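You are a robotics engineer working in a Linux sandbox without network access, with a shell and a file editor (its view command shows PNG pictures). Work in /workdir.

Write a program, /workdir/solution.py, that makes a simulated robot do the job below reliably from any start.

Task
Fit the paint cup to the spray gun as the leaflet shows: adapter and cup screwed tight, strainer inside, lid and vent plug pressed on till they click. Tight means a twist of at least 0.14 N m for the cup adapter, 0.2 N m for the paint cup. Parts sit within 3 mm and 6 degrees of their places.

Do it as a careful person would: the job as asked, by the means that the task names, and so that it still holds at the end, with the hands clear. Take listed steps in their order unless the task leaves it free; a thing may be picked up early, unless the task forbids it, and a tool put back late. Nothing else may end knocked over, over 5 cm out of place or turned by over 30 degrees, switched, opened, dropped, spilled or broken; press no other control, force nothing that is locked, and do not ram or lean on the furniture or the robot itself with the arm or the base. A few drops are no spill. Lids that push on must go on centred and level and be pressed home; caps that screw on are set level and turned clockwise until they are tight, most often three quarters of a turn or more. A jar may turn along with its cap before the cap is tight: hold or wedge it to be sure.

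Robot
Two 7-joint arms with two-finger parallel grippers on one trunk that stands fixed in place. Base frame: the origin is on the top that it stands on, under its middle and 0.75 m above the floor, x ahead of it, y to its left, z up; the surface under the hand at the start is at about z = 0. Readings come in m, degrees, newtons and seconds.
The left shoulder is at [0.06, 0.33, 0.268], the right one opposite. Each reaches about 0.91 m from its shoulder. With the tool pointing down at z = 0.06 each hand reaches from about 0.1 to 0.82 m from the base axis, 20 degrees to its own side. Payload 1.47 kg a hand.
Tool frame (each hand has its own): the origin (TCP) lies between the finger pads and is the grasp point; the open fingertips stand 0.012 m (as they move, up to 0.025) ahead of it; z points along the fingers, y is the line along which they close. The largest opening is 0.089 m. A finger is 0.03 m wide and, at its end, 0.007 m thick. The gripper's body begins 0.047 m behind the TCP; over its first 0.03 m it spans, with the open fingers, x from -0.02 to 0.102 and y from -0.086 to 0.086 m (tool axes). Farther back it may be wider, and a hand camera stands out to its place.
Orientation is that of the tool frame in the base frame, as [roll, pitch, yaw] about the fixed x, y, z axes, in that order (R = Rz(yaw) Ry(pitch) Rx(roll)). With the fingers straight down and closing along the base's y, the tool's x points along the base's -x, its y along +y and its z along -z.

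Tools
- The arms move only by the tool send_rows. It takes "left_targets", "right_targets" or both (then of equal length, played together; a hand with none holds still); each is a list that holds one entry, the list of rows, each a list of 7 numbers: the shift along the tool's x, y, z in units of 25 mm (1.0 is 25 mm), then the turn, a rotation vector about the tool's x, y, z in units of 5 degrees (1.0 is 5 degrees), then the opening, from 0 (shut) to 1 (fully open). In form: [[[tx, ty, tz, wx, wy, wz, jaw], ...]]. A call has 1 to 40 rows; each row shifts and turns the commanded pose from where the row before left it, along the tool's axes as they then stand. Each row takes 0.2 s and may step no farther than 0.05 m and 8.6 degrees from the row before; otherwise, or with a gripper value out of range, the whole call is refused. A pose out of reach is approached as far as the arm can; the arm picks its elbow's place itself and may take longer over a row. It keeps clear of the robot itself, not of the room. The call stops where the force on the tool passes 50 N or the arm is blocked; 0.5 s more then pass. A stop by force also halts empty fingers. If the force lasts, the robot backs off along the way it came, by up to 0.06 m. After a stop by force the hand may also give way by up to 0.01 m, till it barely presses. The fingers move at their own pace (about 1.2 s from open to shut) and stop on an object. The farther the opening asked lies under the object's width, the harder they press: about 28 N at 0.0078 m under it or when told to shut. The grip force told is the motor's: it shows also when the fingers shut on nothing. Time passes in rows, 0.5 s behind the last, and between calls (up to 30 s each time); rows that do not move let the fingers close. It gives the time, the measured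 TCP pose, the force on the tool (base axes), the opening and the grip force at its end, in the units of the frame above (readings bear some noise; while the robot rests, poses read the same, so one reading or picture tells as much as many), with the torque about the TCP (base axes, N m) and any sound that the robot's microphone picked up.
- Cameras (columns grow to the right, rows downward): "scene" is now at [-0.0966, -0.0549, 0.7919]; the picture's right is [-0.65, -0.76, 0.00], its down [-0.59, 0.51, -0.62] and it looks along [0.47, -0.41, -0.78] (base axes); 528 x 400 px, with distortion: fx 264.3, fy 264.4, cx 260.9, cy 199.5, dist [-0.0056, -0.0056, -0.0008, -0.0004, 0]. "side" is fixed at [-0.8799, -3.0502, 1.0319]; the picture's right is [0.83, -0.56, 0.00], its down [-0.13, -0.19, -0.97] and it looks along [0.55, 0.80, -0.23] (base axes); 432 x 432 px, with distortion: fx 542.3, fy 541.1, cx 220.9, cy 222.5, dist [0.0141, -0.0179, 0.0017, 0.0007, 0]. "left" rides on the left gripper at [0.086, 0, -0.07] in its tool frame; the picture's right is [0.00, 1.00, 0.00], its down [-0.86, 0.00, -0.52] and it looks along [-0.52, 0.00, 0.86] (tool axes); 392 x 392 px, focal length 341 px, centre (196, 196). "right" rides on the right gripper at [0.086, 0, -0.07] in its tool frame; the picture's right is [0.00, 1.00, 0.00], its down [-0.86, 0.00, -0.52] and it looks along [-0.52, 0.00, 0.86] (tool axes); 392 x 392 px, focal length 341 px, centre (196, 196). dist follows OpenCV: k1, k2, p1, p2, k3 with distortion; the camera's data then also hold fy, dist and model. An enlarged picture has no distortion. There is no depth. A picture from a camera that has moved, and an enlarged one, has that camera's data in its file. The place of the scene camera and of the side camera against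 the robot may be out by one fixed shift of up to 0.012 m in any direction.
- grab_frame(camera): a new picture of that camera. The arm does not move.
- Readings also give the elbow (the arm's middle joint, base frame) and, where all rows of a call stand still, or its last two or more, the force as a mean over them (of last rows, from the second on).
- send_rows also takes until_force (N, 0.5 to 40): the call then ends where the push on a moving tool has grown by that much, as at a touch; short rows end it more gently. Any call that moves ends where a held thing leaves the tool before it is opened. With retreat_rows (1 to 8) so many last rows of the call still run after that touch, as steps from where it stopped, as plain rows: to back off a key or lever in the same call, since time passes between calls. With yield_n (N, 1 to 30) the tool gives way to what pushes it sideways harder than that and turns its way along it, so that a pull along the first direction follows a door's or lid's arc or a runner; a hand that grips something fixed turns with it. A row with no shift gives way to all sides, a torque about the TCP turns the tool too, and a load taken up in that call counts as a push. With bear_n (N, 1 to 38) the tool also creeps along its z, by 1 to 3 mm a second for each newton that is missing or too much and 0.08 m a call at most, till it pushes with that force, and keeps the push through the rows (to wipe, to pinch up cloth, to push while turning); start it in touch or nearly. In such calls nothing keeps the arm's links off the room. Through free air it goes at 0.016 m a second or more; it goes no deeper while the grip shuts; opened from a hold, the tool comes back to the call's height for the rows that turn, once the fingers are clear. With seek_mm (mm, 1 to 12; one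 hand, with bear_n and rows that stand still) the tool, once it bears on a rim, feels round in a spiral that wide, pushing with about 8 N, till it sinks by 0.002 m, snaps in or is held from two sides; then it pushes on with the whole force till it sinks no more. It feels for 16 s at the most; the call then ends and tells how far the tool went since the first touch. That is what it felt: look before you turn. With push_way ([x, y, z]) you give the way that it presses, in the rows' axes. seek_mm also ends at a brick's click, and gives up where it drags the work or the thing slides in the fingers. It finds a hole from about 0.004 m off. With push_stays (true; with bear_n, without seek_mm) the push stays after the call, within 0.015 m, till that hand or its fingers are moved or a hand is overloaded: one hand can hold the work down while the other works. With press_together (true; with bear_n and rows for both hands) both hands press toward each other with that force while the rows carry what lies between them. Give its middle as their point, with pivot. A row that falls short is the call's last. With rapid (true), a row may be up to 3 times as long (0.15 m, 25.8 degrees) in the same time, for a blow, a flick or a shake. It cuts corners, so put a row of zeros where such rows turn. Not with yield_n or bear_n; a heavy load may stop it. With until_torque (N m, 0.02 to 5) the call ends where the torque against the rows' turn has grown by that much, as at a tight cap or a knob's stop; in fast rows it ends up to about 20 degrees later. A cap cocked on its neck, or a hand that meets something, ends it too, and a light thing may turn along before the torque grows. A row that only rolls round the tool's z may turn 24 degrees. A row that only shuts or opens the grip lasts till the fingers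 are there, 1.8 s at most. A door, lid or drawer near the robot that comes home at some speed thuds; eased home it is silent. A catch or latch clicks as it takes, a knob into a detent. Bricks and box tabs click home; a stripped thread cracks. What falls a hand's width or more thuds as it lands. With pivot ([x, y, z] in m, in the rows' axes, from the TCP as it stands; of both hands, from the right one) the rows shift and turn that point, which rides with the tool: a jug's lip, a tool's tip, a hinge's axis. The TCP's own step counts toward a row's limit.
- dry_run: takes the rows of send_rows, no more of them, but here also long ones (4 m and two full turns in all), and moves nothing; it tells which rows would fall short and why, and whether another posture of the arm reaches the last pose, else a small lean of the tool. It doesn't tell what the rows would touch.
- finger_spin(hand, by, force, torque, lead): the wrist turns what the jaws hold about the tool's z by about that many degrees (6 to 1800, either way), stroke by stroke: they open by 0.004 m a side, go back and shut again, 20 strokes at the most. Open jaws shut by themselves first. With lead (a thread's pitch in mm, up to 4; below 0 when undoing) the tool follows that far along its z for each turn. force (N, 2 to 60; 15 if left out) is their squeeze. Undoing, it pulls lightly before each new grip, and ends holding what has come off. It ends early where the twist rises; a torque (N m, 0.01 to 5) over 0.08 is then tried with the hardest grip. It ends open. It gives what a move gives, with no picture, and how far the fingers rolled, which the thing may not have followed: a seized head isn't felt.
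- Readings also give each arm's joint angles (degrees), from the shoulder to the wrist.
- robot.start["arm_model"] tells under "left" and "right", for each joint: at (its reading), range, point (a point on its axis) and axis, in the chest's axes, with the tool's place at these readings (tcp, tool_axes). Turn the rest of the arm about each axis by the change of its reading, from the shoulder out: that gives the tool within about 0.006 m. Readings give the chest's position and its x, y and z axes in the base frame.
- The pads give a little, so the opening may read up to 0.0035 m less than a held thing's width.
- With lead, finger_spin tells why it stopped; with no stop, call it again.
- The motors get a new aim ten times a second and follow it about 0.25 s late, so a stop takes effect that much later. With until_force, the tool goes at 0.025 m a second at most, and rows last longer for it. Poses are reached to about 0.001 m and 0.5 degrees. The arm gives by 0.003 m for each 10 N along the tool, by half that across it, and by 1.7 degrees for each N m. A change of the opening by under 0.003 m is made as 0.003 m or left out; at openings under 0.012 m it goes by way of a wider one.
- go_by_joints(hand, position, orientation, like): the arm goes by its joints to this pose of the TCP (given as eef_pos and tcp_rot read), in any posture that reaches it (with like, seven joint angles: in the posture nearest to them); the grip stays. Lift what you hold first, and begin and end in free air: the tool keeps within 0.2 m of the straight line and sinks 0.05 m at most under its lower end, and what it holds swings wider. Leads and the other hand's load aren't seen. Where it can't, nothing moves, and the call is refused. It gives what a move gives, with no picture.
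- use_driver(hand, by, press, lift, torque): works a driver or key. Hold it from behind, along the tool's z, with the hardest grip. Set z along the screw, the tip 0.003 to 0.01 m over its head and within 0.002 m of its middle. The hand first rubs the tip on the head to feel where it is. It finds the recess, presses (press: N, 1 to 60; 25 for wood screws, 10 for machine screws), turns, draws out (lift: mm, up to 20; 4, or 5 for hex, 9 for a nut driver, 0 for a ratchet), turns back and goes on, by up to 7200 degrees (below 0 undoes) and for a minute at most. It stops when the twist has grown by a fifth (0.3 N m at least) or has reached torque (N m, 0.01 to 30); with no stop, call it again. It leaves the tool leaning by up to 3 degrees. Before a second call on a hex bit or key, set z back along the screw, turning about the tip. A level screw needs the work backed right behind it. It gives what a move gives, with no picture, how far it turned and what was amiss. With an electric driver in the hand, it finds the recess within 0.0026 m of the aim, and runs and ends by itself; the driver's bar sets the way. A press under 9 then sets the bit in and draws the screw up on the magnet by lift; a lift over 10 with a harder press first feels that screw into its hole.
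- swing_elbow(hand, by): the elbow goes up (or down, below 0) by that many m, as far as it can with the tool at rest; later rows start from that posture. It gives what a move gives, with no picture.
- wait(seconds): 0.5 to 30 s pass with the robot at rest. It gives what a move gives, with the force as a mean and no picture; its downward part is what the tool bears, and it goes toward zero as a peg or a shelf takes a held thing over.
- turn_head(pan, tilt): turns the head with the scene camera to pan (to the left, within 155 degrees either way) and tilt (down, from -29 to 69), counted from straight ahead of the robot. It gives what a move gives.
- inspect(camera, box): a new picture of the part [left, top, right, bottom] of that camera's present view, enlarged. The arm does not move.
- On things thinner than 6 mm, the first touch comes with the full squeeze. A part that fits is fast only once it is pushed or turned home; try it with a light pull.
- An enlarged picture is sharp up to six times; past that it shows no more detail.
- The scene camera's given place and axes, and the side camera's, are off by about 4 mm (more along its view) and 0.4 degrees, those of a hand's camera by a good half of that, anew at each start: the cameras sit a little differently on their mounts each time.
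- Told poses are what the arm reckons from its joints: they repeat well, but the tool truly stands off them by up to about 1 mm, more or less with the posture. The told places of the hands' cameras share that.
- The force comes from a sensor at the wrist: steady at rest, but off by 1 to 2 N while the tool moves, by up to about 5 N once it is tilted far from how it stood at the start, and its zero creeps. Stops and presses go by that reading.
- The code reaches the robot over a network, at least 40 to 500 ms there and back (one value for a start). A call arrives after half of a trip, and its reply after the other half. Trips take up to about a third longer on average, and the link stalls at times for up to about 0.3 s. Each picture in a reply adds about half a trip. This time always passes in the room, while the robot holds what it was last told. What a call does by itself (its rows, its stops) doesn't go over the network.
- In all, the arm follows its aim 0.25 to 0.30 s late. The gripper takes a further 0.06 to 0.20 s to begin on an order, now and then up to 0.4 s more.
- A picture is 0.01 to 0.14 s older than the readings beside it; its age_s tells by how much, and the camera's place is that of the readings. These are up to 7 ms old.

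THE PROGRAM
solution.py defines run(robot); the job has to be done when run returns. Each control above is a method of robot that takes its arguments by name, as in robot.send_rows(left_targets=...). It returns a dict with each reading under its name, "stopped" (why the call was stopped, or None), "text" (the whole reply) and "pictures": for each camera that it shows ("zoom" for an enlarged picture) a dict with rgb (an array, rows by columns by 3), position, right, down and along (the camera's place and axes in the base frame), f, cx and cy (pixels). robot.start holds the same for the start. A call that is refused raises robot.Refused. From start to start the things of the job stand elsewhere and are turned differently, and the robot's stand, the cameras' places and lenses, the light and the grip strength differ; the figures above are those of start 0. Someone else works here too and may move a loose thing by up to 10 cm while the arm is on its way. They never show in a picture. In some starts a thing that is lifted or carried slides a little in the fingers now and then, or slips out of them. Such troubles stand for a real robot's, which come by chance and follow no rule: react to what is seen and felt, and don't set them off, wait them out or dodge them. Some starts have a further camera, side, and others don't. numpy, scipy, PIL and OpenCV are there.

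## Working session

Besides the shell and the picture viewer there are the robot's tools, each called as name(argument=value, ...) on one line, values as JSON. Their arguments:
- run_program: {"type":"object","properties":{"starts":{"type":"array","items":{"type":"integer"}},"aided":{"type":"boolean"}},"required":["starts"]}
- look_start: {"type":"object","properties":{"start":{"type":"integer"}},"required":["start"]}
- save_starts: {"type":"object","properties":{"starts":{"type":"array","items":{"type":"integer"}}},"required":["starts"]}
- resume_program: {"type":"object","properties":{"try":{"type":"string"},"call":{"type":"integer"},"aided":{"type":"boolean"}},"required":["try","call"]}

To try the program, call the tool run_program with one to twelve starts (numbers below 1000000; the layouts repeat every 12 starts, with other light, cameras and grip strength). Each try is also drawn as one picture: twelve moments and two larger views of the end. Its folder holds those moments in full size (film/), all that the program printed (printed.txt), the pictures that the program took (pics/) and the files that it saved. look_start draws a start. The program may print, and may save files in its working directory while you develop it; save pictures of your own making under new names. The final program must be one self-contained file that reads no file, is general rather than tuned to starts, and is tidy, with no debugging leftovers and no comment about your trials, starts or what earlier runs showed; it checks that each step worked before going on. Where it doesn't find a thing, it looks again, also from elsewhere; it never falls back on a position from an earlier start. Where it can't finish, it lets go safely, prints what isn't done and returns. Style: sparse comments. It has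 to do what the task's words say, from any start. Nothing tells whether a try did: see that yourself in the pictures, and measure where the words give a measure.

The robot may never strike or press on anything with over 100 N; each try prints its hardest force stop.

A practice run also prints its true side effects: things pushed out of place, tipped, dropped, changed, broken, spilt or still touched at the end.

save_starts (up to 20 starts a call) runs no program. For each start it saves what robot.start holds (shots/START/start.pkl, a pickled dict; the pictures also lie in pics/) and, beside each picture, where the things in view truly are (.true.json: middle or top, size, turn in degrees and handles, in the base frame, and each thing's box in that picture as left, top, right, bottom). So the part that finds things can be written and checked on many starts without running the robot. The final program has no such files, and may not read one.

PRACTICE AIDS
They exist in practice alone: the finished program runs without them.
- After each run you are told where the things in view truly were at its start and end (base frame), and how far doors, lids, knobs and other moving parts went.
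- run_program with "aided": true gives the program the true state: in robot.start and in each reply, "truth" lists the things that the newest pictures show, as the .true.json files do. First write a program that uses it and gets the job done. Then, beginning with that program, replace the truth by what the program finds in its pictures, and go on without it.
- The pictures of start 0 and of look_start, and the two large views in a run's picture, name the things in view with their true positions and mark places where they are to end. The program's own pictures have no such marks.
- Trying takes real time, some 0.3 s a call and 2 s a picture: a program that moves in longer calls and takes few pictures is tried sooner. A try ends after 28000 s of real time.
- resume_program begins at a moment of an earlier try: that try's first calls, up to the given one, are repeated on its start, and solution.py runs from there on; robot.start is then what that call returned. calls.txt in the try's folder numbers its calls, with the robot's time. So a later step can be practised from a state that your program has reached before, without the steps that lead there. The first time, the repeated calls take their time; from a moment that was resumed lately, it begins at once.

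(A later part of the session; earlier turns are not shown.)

```bash
cd /workdir && cat src/f_plan.py
```

```text
# ---------------------------------------------------------------- planning

Visit = collections.namedtuple("Visit", "cost arm T way length q")
Grasp = collections.namedtuple("Grasp", "cost lean hold gape pick goals")
RANDOM = np.random.default_rng(1)


def hand_room(blocks, poses, balls):
    return room(blocks, apply_all(poses, balls[0]), balls[1])


def tightness(gap):
    return np.where(gap > 0.3 * MM, 1.2 * (1 - ramp(gap, 0, 3 * MM)) ** 2 + 0.3 * (1 - ramp(gap, 0, 0.012)), np.inf)


def postures(arm, poses, blocks, balls, tries, with_hand=False, origin=None):
    """Free postures that reach any of the tool poses, the best first: costs, postures and which pose."""
    origin = arm.q if origin is None else origin
    chain, which = arm.chain, np.tile(np.arange(len(poses)), tries)
    seeds = RANDOM.uniform([-2.6, -1.2, -2, 0.5, -2, -0.5, -3], [2.6, 1.2, 2, 3, 2, 2.5, 3], (len(which), 7))
    near = max(len(poses), len(which) // 5)
    seeds[:near] = origin + RANDOM.normal(0, 0.2, (near, 7))
    q, reached = chain.solve(seeds, poses[which], 30)
    q, which = q[reached], which[reached]
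    if not len(q):
        return np.zeros(0), q, which
    slack = np.minimum(q - chain.limits[:, 0], chain.limits[:, 1] - q)
    gap, agility = chain.gap(q, blocks, balls, with_hand), chain.agility(q)
    cost = ((0.25 if origin is arm.q and not arm.part else 0.7) * np.linalg.norm((q - origin) * chain.LEVERS, axis=1)
            + ((1 - ramp(slack, 0, 0.45)) ** 2).sum(1) + 0.4 * (q[:, 5] < 0)
            + 0.8 * (1 - ramp(gap, 0, 0.04)) + 1 - ramp(agility, 0.02, 0.09)
            + 0.6 * (1 - ramp(chain.forward(q)[1][:, 3, 2], 0.25, 0.5)))
    order = np.argsort(cost)
    order = order[((gap > 2 * MM) & (agility > Chain.STIFF))[order]]
    return cost[order], q[order], which[order]


def backed(T, way, length):
    """A tool pose drawn back along a way; at first the pads keep to their planes, to clear what is between them."""
    return shifted(T, way * length - T[:3, 1] * (T[:3, 1] @ way) * min(length, 0.015))


def ways_out(T):
    ways = [unit(Z - T[:3, 2]), Z] + [T[:3, :3] @ turn(Y, a) @ -Z for a in (0, -25, 25, -50, 50)]
    ways += [turn(heading(a), 20) @ ways[0] for a in range(0, 360, 60)]
    return [way for way in ways if way[2] > 0.3]


def plan_visit(arm, T, ways, blocks, gape, load, least=0.06, origin=None):
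    """How to come to a tool pose from free space along one of the ways, or None."""
    near, lengths = blocks + arm.chain.berth, np.arange(0, 0.25, 0.01)
    bare, laden, coarse = hand_balls(gape, True), hand_balls(gape, True, load), hand_balls(gape, False, load)
    if hand_room(near, T, bare) < 0.3 * MM:
        return None
    options = list(zip(*postures(arm, T[None], blocks, coarse, 40, origin=origin)))[:4]
    for way in ways if options else []:
        path = np.array([backed(T, way, length) for length in lengths])
        spare = np.where(lengths > least - MM, np.minimum(hand_room(near, path, coarse), 0.012), 0)
        if spare.max() < 3 * MM or hand_room(near, path[1], bare) < 0.3 * MM:
            continue
        path = path[:spare.argmax() + 1]
        gaps = np.minimum.accumulate(np.append([hand_room(near, path[2], bare)] * 3, hand_room(near, path[3:], laden)))
        end = (spare[:len(path)] * (gaps > MM)).argmax()
        if spare[end] < 3 * MM:
            continue
        path, gap = path[:end + 1], gaps[end]
        for cost, q, _ in options:
            along, reached = arm.chain.solve([q] * len(path), path, 14)
            own = arm.chain.gap(along, blocks, coarse, with_hand=False).min()
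            if reached.all() and own > 0 and arm.chain.agility(along).min() > 0.8 * Chain.STIFF:
                cost += 0.5 * float(tightness(gap)) + 0.8 * (2 - ramp(own, 0, 0.03) - ramp(spare[end], 0, 0.012))
                return Visit(cost + lengths[end], arm, T, way, lengths[end], along[-1])
    return None


def holds(part, lean):
    """Costs and poses, in tool axes, of a part between the pads with its top leaning towards the camera."""
    tip, axes, length = tip_of(part.width), turn(Y, 180 - lean), np.ptp(part.grip)
    pitch, heights = max(2 * MM, length / 9), np.linspace(*part.grip, 13)
    across, deep = np.arange(0, 0.016 + length / 2, 1.4 * pitch), np.arange(0, 0.022 + length / 2, pitch)
    places = np.array([(x, 0, tip - depth) for x in np.union1d(across, -across)
                       for depth in np.union1d(deep, -deep) + 0.5 * MM])
    places -= axes[:, 2] * part.grip.mean()
    if lean == 0:
        places = places[np.abs(places[:, 0]) < 0.1 * MM]
    line = places[:, None] + heights[:, None] * axes[:, 2]
    inside = np.minimum(0.016 - np.abs(line[..., 0]), np.minimum(tip - line[..., 2], line[..., 2] - tip + 0.039))
    firm = ramp(inside, 0, 4 * MM + part.width / 12).mean(1) * length / min(length, 0.025)
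    cost = 2.5 * (1 - ramp(firm, 0, 0.85)) ** 2 + 0.1 * (1 - ramp(inside.max(1), 0, 0.012))
    cost += 3 * np.linalg.norm(places + axes[:, 2] * part.shape.middle[2] - (tip - 0.012) * Z, axis=1)
    poses = np.array([pose(place, axes) for place in places])
    usable = (firm > 0.28) & (room(hand_blocks(part.width)[1], apply_all(poses, part.skin)) > 5 * MM)
    return cost[usable], poses[usable]


def spun(P, spins=range(0, 360, 15)):
    """A part's pose turned about its own axis, counted from where its y is level."""
    axis = P[:3, 2]
    y = unit(np.cross(Z, axis)) if abs(axis[2]) < 0.9999 else Y - axis * axis[1]
    return np.array([pose(P[:3, 3], np.array([np.cross(y, axis), y, axis]).T @ turn(Z, spin)) for spin in spins])


@functools.lru_cache(maxsize=None)
def stroke_balls(shut, gape):
    """The wrist and the hand, finely, both shut on a part and open round it."""
    wrist = np.outer(Chain.BEHIND, -Z), Chain.RADII[-2:] + 5 * MM
    return [np.concatenate(rows) for rows in zip(hand_balls(shut, True), hand_balls(gape, True), wrist)]


class Clearance:
    """What tightness costs at many tool poses, at the least: the points nearest at one pose are tried at all."""

    def __init__(self, blocks, poses, balls):
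        self.blocks, self.poses, (self.points, self.radii) = blocks, poses, balls
        self.gaps = np.where(poses[..., 2, 2] < 0.3, 0.012, -1.0)
        self.cost, self.exact = tightness(self.gaps), set()

    def sharpen(self, index):
        """Makes the cost at one pose exact, and tells whether that was still to do."""
        if index in self.exact:
            return False
        self.exact.add(index)
        points, left = apply(self.poses[index], self.points), self.gaps > 0
        for block in self.blocks:
            gaps = block.distance(points) - self.radii
            k = gaps.argmin()
            if gaps[k] < self.gaps[index] - 1e-6:
                nearest = self.poses[left, :3] @ np.append(self.points[k], 1)
                self.gaps[left] = np.minimum(self.gaps[left], block.distance(nearest) - self.radii[k])
        self.cost[left] = tightness(self.gaps[left])
        return True


def plan_put(arm, part, hold, goals, blocks, gape, least=0.06, origin=None):
    """The best visit that brings a held part to one of the goals, or None."""
    poses = goals @ inverse(hold)
    cost = tightness(hand_room(blocks + arm.chain.berth, poses, stroke_balls(part.width, gape)))
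    cost += 0.5 * (1 - ramp(hand_room(blocks, poses, hand_balls(gape, False)), -0.01, 0.03))
    cost[poses[:, 2, 2] > 0.3] = np.inf
    best = None
    for k in np.argsort(cost + RANDOM.uniform(0, 0.05, len(cost))):
        if cost[k] + 0.6 >= (best.cost if best else np.inf):
            break
        visit = plan_visit(arm, poses[k], [Z], blocks, gape, apply(hold, part.skin), least, origin)
        if visit and (not best or visit.cost + cost[k] < best.cost):
            best = visit._replace(cost=visit.cost + cost[k])
    return best


def plan_vantage(arm, T, q, ring, blocks):
    """A posture near the tool pose T, turned alike, whose camera sees the ring past the hand's load; or None."""
    side, eye = T[:3, 1], CAMERA[:3, 3]
    shifts = np.array([up * Z + ahead * np.cross(side, Z) + aside * side for up in (0, 0.015, 0.035, 0.06)
                       for ahead in np.linspace(-0.14, 0.14, 15) for aside in (0, -0.04, 0.04)])
    rays = unit(apply(inverse(T), ring - shifts[:, None]) - eye)
    screens = hand_blocks(arm.opening)[0] + placed(arm.part.blocks, arm.hold)
    seen = rays @ CAMERA[:3, :3]
    shown = ((np.min([block.entry(eye, rays, 2 * MM) for block in screens], 0) > 1)
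             & (np.abs(seen[..., :2]).max(-1) < 0.5 * seen[..., 2]) & (rays @ T[2, :3] < -0.42)).mean(1)
    order = np.argsort(np.linalg.norm(shifts, axis=1) - 0.1 * shown)
    for shift in shifts[order[shown[order] > 0.45][:10]]:
        path = np.array([shifted(T, shift * share) for share in np.linspace(0, 1, 8)])
        along, reached = arm.chain.solve([q] * len(path), path, 16)
        if (reached.all() and arm.chain.agility(along).min() > Chain.STIFF
                and (arm.chain.gap(along, blocks, arm.balls()) > np.linspace(-0.006, 0.008, 8)).all()):
            return along[-1]
    return None


def grips(part, P, goals, blocks, leans):
    """Yields (cost, lean, spin, hold, tool pose) for a part at P, the cheapest first, one for each lean and spin."""
    spins = np.arange(0, 360, 10)
    table = [(cost + leans[lean], lean, hold) for lean in leans for cost, hold in zip(*holds(part, lean))]
    cost, lean, hold = (np.array(column) for column in zip(*table))
    tools = np.linalg.inv(hold)
    pick = Clearance(blocks, spun(P, spins)[:, None] @ tools, stroke_balls(part.width, part.width + 0.007))
    put = Clearance(blocks, goals[:, None] @ tools, stroke_balls(part.width, part.width + 0.01))
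    cost = cost + 0.5 * np.arccos(np.clip(-pick.poses[..., 2, 2], -1, 1)) ** 2
    while True:
        total = cost + pick.cost + put.cost.min(0)
        s, h = np.unravel_index(total.argmin(), total.shape)
        if np.isinf(total[s, h]):
            return
        if not (pick.sharpen((s, h)) or put.sharpen((put.cost[:, h].argmin(), h))):
            yield total[s, h] - put.cost[:, h].min(), lean[h], spins[s], hold[h], pick.poses[s, h]
            cost[s, lean == lean[h]] = np.inf


def plan_grasp(part, P, goals, blocks, obstacles, leans, is_seated, penalty):
    """The cheapest way to take a part at P to one of the goals, or None. Obstacles are given for each arm."""
    best, puts = None, collections.defaultdict(lambda: 0.7)
    for count, (floor, lean, spin, hold, T) in enumerate(grips(part, P, goals, blocks, leans)):
        if count > 250 or best and (floor + 1.7 > best.cost or count > 60):
            break
        wide = min(part.width + 0.014, WIDEST)
        gape = wide if hand_room(blocks, T, hand_balls(wide, True)) > 2 * MM else part.width + 0.007
        ways = [Z] if is_seated else ways_out(T)
        for arm, near in obstacles.items():
            cost = floor + penalty(arm, lean, spin) + 0.2 * (gape < wide)
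            limit = best.cost if best else np.inf
            if cost + 0.7 + puts[arm, lean] >= limit:
                continue
            pick = plan_visit(arm, T, ways, near, gape, apply(hold, part.skin))
            if pick and cost + pick.cost + puts[arm, lean] < limit:
                put = plan_put(arm, part, hold, goals, near, part.width + 0.01, origin=pick.q)
                puts[arm, lean] = put.cost - 0.3 if put else np.inf
                if put and cost + pick.cost + put.cost < limit:
                    best = Grasp(cost + pick.cost + put.cost, (lean, spin), hold, gape, pick, goals)
    return best


def any_grip(part, P, blocks, choice):
    """The cost, tool pose, way out and gape of a grip from any side.

    The choice is three angles of the tool, two shifts of the pads in mm, and two angles of the way.
    """
    axes = Rotation.from_euler("ZXY", choice[:3], degrees=True).as_matrix() @ DOWN
    centre = apply(P, part.grip.mean() * Z)
    points = (apply(P, part.shape.rings[:, :3]) - centre) @ axes
    low, high = points[:, 1].min(), points[:, 1].max()
    gape, tip = np.ceil((high - low) / MM + 5) * MM, tip_of(high - low)
    origin = np.array([choice[3] * MM, (low + high) / 2, choice[4] * MM - tip])
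    touches = np.array([points[np.abs(points[:, 1] - end) < 0.7 * MM].mean(0) for end in (low, high)]) - origin
    T, way = pose(centre + axes @ origin, axes), axes @ turn(X, choice[5]) @ turn(Y, choice[6]) @ -Z
    balls, radii = stroke_balls(part.width, min(gape, WIDEST))
    path = np.array([backed(T, way, length) for length in (0.015, 0.04, 0.07, 0.11, 0.16)])
    behind = radii > MM
    gaps = [0.015 - np.abs(touches[:, 0]).max(), tip - 0.5 * MM - touches[:, 2].max(), WIDEST + MM - gape,
            2 * hand_room(blocks, T, (balls[~behind], radii[~behind])) - MM, 0.05 * (way[2] - 0.3),
            hand_room(blocks, T, (balls[behind], radii[behind])) / 2,
            *(hand_room(blocks, path, (balls[::-5], radii[::-5])) - [2 * MM, 3 * MM, 4 * MM, 6 * MM, 0.012]) / 2]
    return np.exp(-np.array(gaps) / (1.5 * MM)).sum(), T, way, gape


def plan_rescue(part, P, goals, blocks, obstacles, penalty):
    """A way to get a part out of a tight place with any grip at all, or None."""
    def slimmed(some):
        return [block.grown(-1.5 * MM) if block.T[2, 3] > 0.04 else block for block in some]

    blocks, P, grasps = slimmed(blocks), spun(P, [0])[0], []
    limit = np.array([360, 20, 65, 14, 12, 30, 60])
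    choices = sorted(RANDOM.uniform(-1, 1, (300, 7)) * [180, 5, 60, 10, 1, 5, 20] + [0, 0, 0, 0, 4, 0, 0],
                     key=lambda choice: any_grip(part, P, blocks, choice)[0])
    for choice in choices[:20]:
        best = any_grip(part, P, blocks, choice)
        for size in np.geomspace(1.5, 0.25, 250):
            change = size * RANDOM.normal(0, [8, 4, 8, 4, 1.5, 6, 12]) * (RANDOM.random(7) < 0.5)
            other = np.clip(choice + change, -limit, limit)
            found = any_grip(part, P, blocks, other)
            if found[0] < best[0]:
                choice, best = other, found
        cost, T, way, gape = best
        hold, lean = inverse(T) @ P, (choice[2], choice[0])
        for arm, near in obstacles.items() if cost < 4 else ():
            pick = plan_visit(arm, T, [way] + ways_out(T), slimmed(near), gape, apply(hold, part.skin))
            if pick and plan_put(arm, part, hold, goals, near, gape):
                grasps.append(Grasp(2 * cost + pick.cost + penalty(arm, *lean), lean, hold, gape, pick, goals))
        if len(grasps) > 3:
            break
    return min(grasps, key=lambda grasp: grasp.cost, default=None)


def plan_push(part, P, shifts, blocks, obstacles):
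    """A visit of the shut fingers from which they can push the part by one of the shifts, and that shift; or None."""
    rim, own = apply(P, part.shape.rings[:, :3]), placed(part.blocks, P)
    axes = Rotation.from_euler("ZXY", list(itertools.product(range(0, 360, 20), *[range(-45, 46, 15)] * 2)),
                               degrees=True).as_matrix() @ DOWN
    fingers = surface(hand_blocks(0)[0][::3], 4 * MM) @ axes.transpose(0, 2, 1)
    (points, radii), lowest = stroke_balls(0, 0), fingers[..., 2].min(1)
    for shift, depth in itertools.product(shifts, np.ptp(rim[:, 2]) * np.array([0.6, 0.3])):
        frame = np.array([unit(shift), np.cross(Z, unit(shift)), Z]).T
        upper, (ahead, aside, up) = rim[rim[:, 2] > rim[:, 2].max() - depth] @ frame, (fingers @ frame).T
        ahead = np.where(up < lowest + depth, ahead, -1)
        front = np.ma.array(aside, mask=ahead < ahead.max(0) - 3 * MM)
        contact = [upper[:, 0].min() - 4 * MM, upper[:, 1].mean(), upper[:, 2].max() - depth]
        places = (contact - np.array([ahead.max(0), front.mean(0), lowest]).T) @ frame.T
        paths = np.array([[pose(place + share * shift, R) for share in (0, 0.5, 1)] for place, R in zip(places, axes)])
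        cost = axes[:, 2, 2] - np.minimum(np.array(front.ptp(0)) / 0.02, 1)
        for every in (-61, -5):
            gaps = hand_room(blocks, paths, (points[::every], radii[::every])).min(1)
            paths, cost, gaps = paths[gaps > MM], cost[gaps > MM], gaps[gaps > MM]
        for path in paths[np.argsort(cost + tightness(gaps) + RANDOM.uniform(0, 0.1, len(cost)))[:8]]:
            for arm, near in obstacles.items() if hand_room(blocks, path, (points, radii)).min() > MM else ():
                visit = plan_visit(arm, path[0], ways_out(path[0]), near + own, 0, np.zeros((0, 3)))
                if visit:
                    along, reached = arm.chain.solve([visit.q] * len(path), path, 20)
                    if reached.all() and arm.chain.gap(along, near, hand_balls(0, False), False).min() > 0:
                        return visit, shift
    return None
```

```bash
cd /workdir && cat src/a_geometry.py src/d_arm.py src/e_motion.py
```

```text
"""Fits the cup adapter, strainer, paint cup, lid and vent plug to the spray gun."""
import collections
import contextlib
import functools
import itertools

import cv2
import numpy as np
from scipy.sparse.csgraph import dijkstra
from scipy.spatial.transform import Rotation

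MM = 0.001
X, Y, Z = np.eye(3)
DOWN = np.diag([-1.0, 1.0, -1.0])


class Trouble(Exception):
    """A step did not work out as planned."""


class Refusal(Trouble):
    """The robot would not make a move."""


class Slip(Trouble):
    """The held part has left the hand."""


# ---------------------------------------------------------------- geometry

def unit(v):
    v = np.asarray(v, float)
    return v / (np.linalg.norm(v, axis=-1, keepdims=True) + 1e-12)


def turn(axis, degrees):
    return Rotation.from_rotvec(np.radians(degrees) * unit(axis)).as_matrix()


def pose(position=(0, 0, 0), axes=np.eye(3)):
    T = np.eye(4)
    T[:3, :3], T[:3, 3] = axes, position
    return T


def apply(T, points):
    return np.asarray(points) @ T[:3, :3].T + T[:3, 3]


def apply_all(poses, points):
    return points @ poses[..., :3, :3].swapaxes(-1, -2) + poses[..., None, :3, 3]


def mutual(a, b):
    squares = (a * a).sum(-1)[..., None] + (b * b).sum(-1)[..., None, :] - 2 * a @ b.swapaxes(-1, -2)
    return np.sqrt(np.maximum(squares, 0))


def inverse(T):
    return pose(-T[:3, :3].T @ T[:3, 3], T[:3, :3].T)


def shifted(T, by):
    return pose(T[:3, 3] + by, T[:3, :3])


def angle(a, b):
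    return np.degrees(np.arccos(np.clip(unit(a) @ unit(b), -1, 1)))


def swing(a, b):
    """The least turn that takes direction a to direction b."""
    axis = np.cross(a, b)
    if np.linalg.norm(axis) < 1e-8:
        axis = np.cross(a, [0.6, 0.8, 0.01])
    return turn(axis, angle(a, b))


def apart(A, B):
    spin = Rotation.from_matrix(A[:3, :3].T @ B[:3, :3]).magnitude()
    return np.linalg.norm(A[:3, 3] - B[:3, 3]), np.degrees(spin)


def between(A, B, share):
    spin = Rotation.from_matrix(A[:3, :3].T @ B[:3, :3]).as_rotvec()
    return pose(A[:3, 3] + share * (B[:3, 3] - A[:3, 3]),
                A[:3, :3] @ Rotation.from_rotvec(share * spin).as_matrix())


def heading(degrees):
    return turn(Z, degrees) @ X


def ramp(value, low, high):
    return np.clip((value - low) / (high - low), 0, 1)


# ---------------------------------------------------------------- arm kinematics

class Chain:
    """An arm's joints and links, for many postures (radians) at once."""

    RADII = np.array([55, 50, 46, 46, 48, 48, 52, 50, 44, 44, 46, 48, 46, 40, 44, 42, 44, 42, 39]) * MM
    LEVERS = np.array([0.5, 0.55, 0.4, 0.45, 0.22, 0.28, 0.11])
    BEHIND, STIFF = (0.25, 0.185), 0.03
    # The robot keeps its own parts this far apart.
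    BERTH = 0.016

    def __init__(self, start, side):
        model = start["arm_model"][side]
        chest = pose(start["chest position"], np.array(start["chest axes"]).T)
        self.rest, self.limits = np.radians(model["at"]), np.radians(model["range"])
        self.points = apply(chest, model["point"])
        self.axes = unit(np.array(model["axis"]) @ chest[:3, :3].T)
        self.tool = chest @ pose(model["tcp"], Rotation.from_matrix(np.array(model["tool_axes"]).T).as_matrix())
        self.cross = np.array([np.cross(np.eye(3), axis) for axis in self.axes])
        self.shoulder = self.points[0]
        foot = self.shoulder * [1, 1, 0]
        self.stand = [rod(foot, foot + 0.2 * Z, 0.047), post(65, (0, 14), *foot[:2] / MM),
                      rod(foot + 0.02 * Z, foot + [-0.09, 0, 0.02], 0.025)]
        self.berth = [self.stand[0].grown(0.021), post(82, (0, 95), *foot[:2] / MM), self.stand[2].grown(self.BERTH)]

    def forward(self, q):
        """Tool poses, and the joints' points and axes."""
        q = np.atleast_2d(q) - self.rest
        R, t = np.tile(np.eye(3), (len(q), 1, 1)), np.zeros((len(q), 3))
        points, axes = [], []
        for i, K in enumerate(self.cross):
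            points.append(R @ self.points[i] + t)
            axes.append(R @ self.axes[i])
            R = R @ (np.eye(3) + np.sin(q[:, i, None, None]) * K + (1 - np.cos(q[:, i, None, None])) * (K @ K))
            t = points[-1] - R @ self.points[i]
        T = np.tile(np.eye(4), (len(q), 1, 1))
        T[:, :3, :3], T[:, :3, 3] = R, t
        return T @ self.tool, np.stack(points, 1), np.stack(axes, 1)

    def solve(self, q, goal, rounds):
        """The postures nearest to q that reach goal, and which of them do."""
        q = np.atleast_2d(q).copy()
        for _ in range(rounds):
            T, points, axes = self.forward(q)
            spin = Rotation.from_matrix(goal[..., :3, :3] @ T[:, :3, :3].transpose(0, 2, 1)).as_rotvec()
            miss = np.hstack([goal[..., :3, 3] - T[:, :3, 3], 0.25 * spin])
            J = np.concatenate([np.cross(axes, T[:, None, :3, 3] - points), 0.25 * axes], 2)
            step = (J @ np.linalg.solve(J.transpose(0, 2, 1) @ J + 2e-4 * np.eye(6), miss[..., None]))[..., 0]
            step *= np.minimum(1, 0.5 / (np.abs(step).max(1, keepdims=True) + 1e-9))
            q = np.clip(q + step, self.limits[:, 0] + 0.07, self.limits[:, 1] - 0.07)
        return q, np.linalg.norm(miss, axis=1) < MM

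    def agility(self, q):
        """How far each posture is from a singular one."""
        T, points, axes = self.forward(q)
        J = np.concatenate([np.cross(axes, T[:, None, :3, 3] - points), 0.25 * axes], 2)
        return np.linalg.svd(J, compute_uv=False)[:, -1]

    def links(self, q):
        """Tool poses, and ball centres along the upper arm (0-6), the forearm (7-12) and the wrist (13-18)."""
        T, P, A = self.forward(q)
        upper, (a, b, c) = unit(P[:, 2] - P[:, 1]), (np.sign(self.axes[0, 2]) * A[:, k] for k in (1, 3, 5))
        fore = A[:, 4] * np.sign(((P[:, 4] - P[:, 3]) * A[:, 4]).sum(1, keepdims=True))
        shoulder, elbow, wrist, bend = P[:, 1], P[:, 3], P[:, 4], P[:, 4] - 0.25 * fore
        balls = [shoulder + out * a + up * upper
                 for out, up in ((-0.02, 0), (0.085, 0), (0.085, 0.065), (0.045, 0.125), (0, 0.18), (0, 0.24))]
        balls += [elbow + 0.015 * b, elbow - 0.085 * b, (elbow + bend) / 2 - 0.1 * b, bend - 0.065 * b]
        balls += [wrist + out * c - back * fore for out, back in ((0, 0.245), (0, 0.185), (0, 0.13), (-0.068, 0.065),
                                                                  (-0.062, 0), (-0.005, 0), (0.045, 0))]
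        balls += [T[:, :3, 3] - back * T[:, :3, 2] for back in self.BEHIND]
        return T, np.stack(balls, 1)

    def gap(self, q, blocks, balls, with_hand=True):
        """The least room at each posture: against the arm itself, and the blocks against its links or hand too."""
        T, links = self.links(q)
        hand, radii = apply_all(T, balls[0]), balls[1]
        gaps = [room(blocks, links[:, 1:], self.RADII[1:] + 4 * MM), room(self.berth, links[:, 8:], self.RADII[8:]),
                (mutual(hand, links[:, :13]) - radii[:, None] - self.RADII[:13]).min((1, 2)) - self.BERTH / 2,
                (mutual(links[:, 12:], links[:, :5]) - self.RADII[12:, None] - self.RADII[:5]).min((1, 2)) - self.BERTH]
        return np.min(gaps + ([room(blocks + self.berth, hand, radii)] if with_hand else []), 0)

    def climb(self, q, blocks, balls, random):
        """Postures, a short step apart, that take the hand up out of a narrow place."""
        way, floor = [q], min(self.gap(q, blocks, balls)[0], 4 * MM)
        while len(way) < 30:
            steps = way[-1] + 0.022 * unit(random.normal(0, 1, (120, 7))) / self.LEVERS
            steps = np.clip(steps, self.limits[:, 0] + 0.07, self.limits[:, 1] - 0.07)
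            gap, height = self.gap(steps, blocks, balls), self.forward(steps)[0][:, 2, 3]
            merit = np.minimum(height, 0.38) + 2 * np.minimum(gap, 0.04) + np.minimum(self.agility(steps), 0.05)
            best = np.argmax(merit - (gap < floor))
            if gap[best] < floor:
                break
            way.append(steps[best])
            if gap[best] > 0.03 and height[best] > 0.3:
                break
        return way

    def route(self, start, goal, blocks, balls, random):
        """A short way through free postures: a road map whose edges are checked as they are needed."""
        def free(q):
            far = np.abs(q[:, None] - anchors) @ self.LEVERS
            return self.gap(q, blocks, balls) >= np.minimum((tight + 0.08 * far).min(1), 0.02)

        def passable(a, b):
            q = a + np.linspace(0, 1, 3 + int(np.abs(b - a) @ self.LEVERS / 0.025))[1:-1, None] * (b - a)
            return all(free(q[k::5]).all() for k in (2, 0, 4, 1, 3) if k < len(q))

        out, back = [start], [goal]
        for count, width in ((0, 0), (100, 0.3), (120, 0.35), (250, 0.6), (400, 1.0)):
            if count > 100:
                out, back = (self.climb(q, blocks, balls, random) for q in (start, goal))
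            anchors = np.array([start, goal] + out[1:] + back[1:])
            tight = np.minimum(self.gap(anchors, blocks, balls), 0.02) - 3 * MM
            nodes = out[-1] + np.clip(random.uniform(-0.3, 1.3, (count + 1, 1)), 0, 1) * (back[-1] - out[-1])
            nodes += random.normal(0, width, (count + 1, 7)) * random.uniform(0.2, 1, (count + 1, 1))
            nodes = np.clip(nodes, self.limits[:, 0] + 0.1, self.limits[:, 1] - 0.1)
            nodes = np.vstack([anchors, nodes[free(nodes) & (self.agility(nodes) > self.STIFF)]])
            lengths = np.linalg.norm((nodes[:, None] - nodes) * self.LEVERS, axis=2) ** 1.3 + 0.03
            lengths[0, 1] = lengths[1, 0] = 0 if count else 0.01
            unchecked, doubt = lengths > 0, np.zeros(len(nodes))
            for _ in range(2 * count + 1):
                weights = lengths * (1 + unchecked * (doubt[:, None] + doubt))
                before = dijkstra(weights, indices=1, return_predecessors=True)[1]
                way = [0]
                while before[way[-1]] >= 0:
                    way.append(before[way[-1]])
                if way[-1] != 1:
                    break
                for a, b in zip(way, way[1:]):
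                    if unchecked[a, b] and not passable(nodes[a], nodes[b]):
                        lengths[a, b] = lengths[b, a] = 0
                        doubt[[a, b]] += 0.04
                        break
                    unchecked[a, b] = unchecked[b, a] = False
                else:
                    return list(nodes[way])
        raise Trouble("no free way for the arm")


# ---------------------------------------------------------------- one arm of the robot

class Arm:
    """Moves one arm, and looks through its hand's camera."""

    def __init__(self, robot, side):
        self.robot, self.side, self.chain = robot, side, Chain(robot.start, side)
        self.mount, self.white, self.calibrated = CAMERA, np.zeros(2), False
        self.take(robot.start)
        self.gape, self.settled = self.opening, True
        self.part = self.hold = None
        self.clicks = 0

    def take(self, reply):
        def reading(name):
            return np.array(reply[f"{self.side}_{name}"])

        self.T = pose(reading("eef_pos"), Rotation.from_euler("xyz", reading("tcp_rot"), degrees=True).as_matrix())
        self.q, self.opening = np.radians(reading("joint angles")), float(reading("opening"))
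        self.force, self.torque = reading("ft_force"), reading("torque")

    def ask(self, name, **arguments):
        try:
            return getattr(self.robot, name)(**arguments)
        except self.robot.Refused as refusal:
            raise Refusal(f"{name} was refused: {refusal}") from None

    def call(self, name, **arguments):
        reply = self.ask(name, **arguments)
        self.take(reply)
        self.settled = name == "wait"
        self.clicks += any(sound in str(reply.get("heard")) for sound in ("snap", "click"))
        if self.part and (self.opening < 2 * MM or "left the tool" in (reply["stopped"] or "")):
            self.take(self.ask("wait", seconds=1.5))
            if self.opening < 2 * MM:
                part, self.part = self.part, None
                raise Slip(f"the {part.name} slipped out of the hand")
        return reply

    def settle(self):
        if not self.settled:
            self.call("wait", seconds=0.6)

    def send(self, rows, **options):
        jaw = float(np.clip(self.gape / WIDEST, 0, 1))
        rows = [[float(v) for v in row] + [jaw] for row in rows]
        return self.call("send_rows", **{f"{self.side}_targets": [rows]}, **options)

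    def move(self, goal, step=0.02, **options):
        """Goes straight to a pose; a short way is taken in rows of about step."""
        far, spin = apart(self.T, goal)
        count = int(np.clip(np.ceil(max(far / step, spin / 6)), 1, 40))
        poses = [between(self.T, goal, k / count) for k in range(count + 1)]
        steps = [inverse(a) @ b for a, b in zip(poses, poses[1:])]
        return self.send([[*S[:3, 3] / 0.025, *Rotation.from_matrix(S[:3, :3]).as_rotvec(degrees=True) / 5]
                          for S in steps], **options)

    def reach(self, goal, within=1.5 * MM, short=0.0, **options):
        """Goes straight to a pose, and makes sure that it got there; a touch may stop it this much short."""
        for _ in range(3):
            stopped = self.move(goal, **options)["stopped"]
            far, spin = apart(self.T, goal)
            if stopped or far < within and spin < np.degrees(within / 0.05):
                break
        if far > max(within, short if stopped else 2.5 * MM) or spin > max(2, np.degrees(within / 0.05)):
            raise Trouble(f"the {self.side} hand stopped {far / MM:.0f} mm short ({stopped})")

    def jaws(self, gape):
        self.gape = gape
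        return self.send([np.zeros(6)])

    def hop(self, q):
        """Goes by the joints to a posture near by, and tells whether the robot would."""
        T = self.chain.forward(q)[0][0]
        try:
            reply = self.call("go_by_joints", hand=self.side, position=T[:3, 3].tolist(),
                              orientation=Rotation.from_matrix(T[:3, :3]).as_euler("xyz", degrees=True).tolist(),
                              like=np.degrees(q).tolist())
        except Refusal:
            return False
        if reply["stopped"] or np.abs(np.diff(self.chain.links([self.q, q])[1], axis=0)).max() > 0.08:
            raise Trouble(f"the {self.side} arm left its way ({reply['stopped']})")
        return True

    def follow(self, way):
        """Goes through postures, in hops short enough to keep to the planned way."""
        for start, goal in zip(way, way[1:]):
            length = np.abs(goal - start) @ Chain.LEVERS
            left = length
            while left > 0.002:
                for stride in left / np.ceil(left / 0.45) * np.array([1, 0.7, 1.3, 0.4, 0.2]):
                    q = goal + (start - goal) * max(left - stride, 0) / length
                    if (stride >= left or self.chain.agility(q)[0] > Chain.STIFF or stride < 0.1) and self.hop(q):
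                        break
                else:
                    raise Trouble(f"the {self.side} arm finds no way")
                left -= stride

    def blocks(self, q=None):
        """The arm's links, and then its hand."""
        (T,), (balls,) = self.chain.links(self.q if q is None else q)
        return ([Block(pose(c), (0, 0, 0), pad=r) for c, r in zip(balls, Chain.RADII)]
                + placed(sum(hand_blocks(self.opening), []), T))

    def berth(self, q=None):
        return [block.grown(Chain.BERTH - 3 * MM) for block in self.blocks(q)] + self.chain.berth

    def balls(self):
        load = apply(self.hold, self.part.skin) if self.part else np.zeros((0, 3))
        return hand_balls(self.opening, False, load)

    def picture(self, box=None):
        self.settle()
        if box is None:
            picture = self.ask("grab_frame", camera=self.side)["pictures"][self.side]
        else:
            picture = self.ask("inspect", camera=self.side, box=[int(v) for v in box])["pictures"]["zoom"]
        # The picture tells the tool's axes more finely than the readings do.
        self.T = pose(self.T[:3, 3], camera_of(picture)[:3, :3] @ CAMERA[:3, :3].T)
        return picture

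    def look(self, point=None, size=0.0):
        """A view of everything, or of a field of this size round a point."""
        box = None
        if point is not None:
            local = apply(inverse(self.T @ self.mount), point)
            scale = 341 / max(local[2], 0.01)
            half = int(np.clip(size * scale / 2, 33, 196))
            middle = np.clip(196 + local[:2] * scale, half, 392 - half).astype(int)
            box = [*middle - half, *middle + half]
        view = View(self.picture(box), self.T @ self.mount, self.white)
        fingers, body = hand_blocks(self.opening)
        return view.hide(placed(fingers + body[:2], self.T) + self.blocks()[:13] + self.chain.stand)

    def is_askew(self):
        return abs(self.hold[1, 2]) > 0.1

    def trust_touch(self, rise):
        """Notes that the load is this much higher than it seemed, which is an error along the line of sight."""
        way = unit(apply(self.hold, self.part.shape.middle) - self.mount[:3, 3])
        way = way if abs(way @ self.T[2, :3]) > 0.5 else self.T[2, :3]
        self.hold = shifted(self.hold, way * rise / (way @ self.T[2, :3]))

    def load(self):
        return placed(self.part.blocks, self.T @ self.hold) if self.part else []

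    def calibrate(self):
        """Finds where the camera truly sits on the hand, from how it sees the fingers."""
        models, views = [], []
        for gape, boxes in ((0.022, [(108, 216, 284, 392)]), (0.053, [(70, 140, 322, 392)]),
                            (WIDEST, [(0, 200, 192, 392), (200, 200, 392, 392)])):
            self.jaws(gape)
            for box in boxes:
                views.append(View(self.picture(box), CAMERA))
                models.append(finger_lines(self.opening))
        fit = Fit(models, views, np.eye(4), [2 * MM] * 3 + [0.15] * 3, slack=0).refine(4 * MM, steps=12).judge()
        if fit.share < 0.5:
            raise Trouble("the fingers are not seen clearly")
        self.mount, self.calibrated = inverse(fit.T) @ CAMERA, True
```

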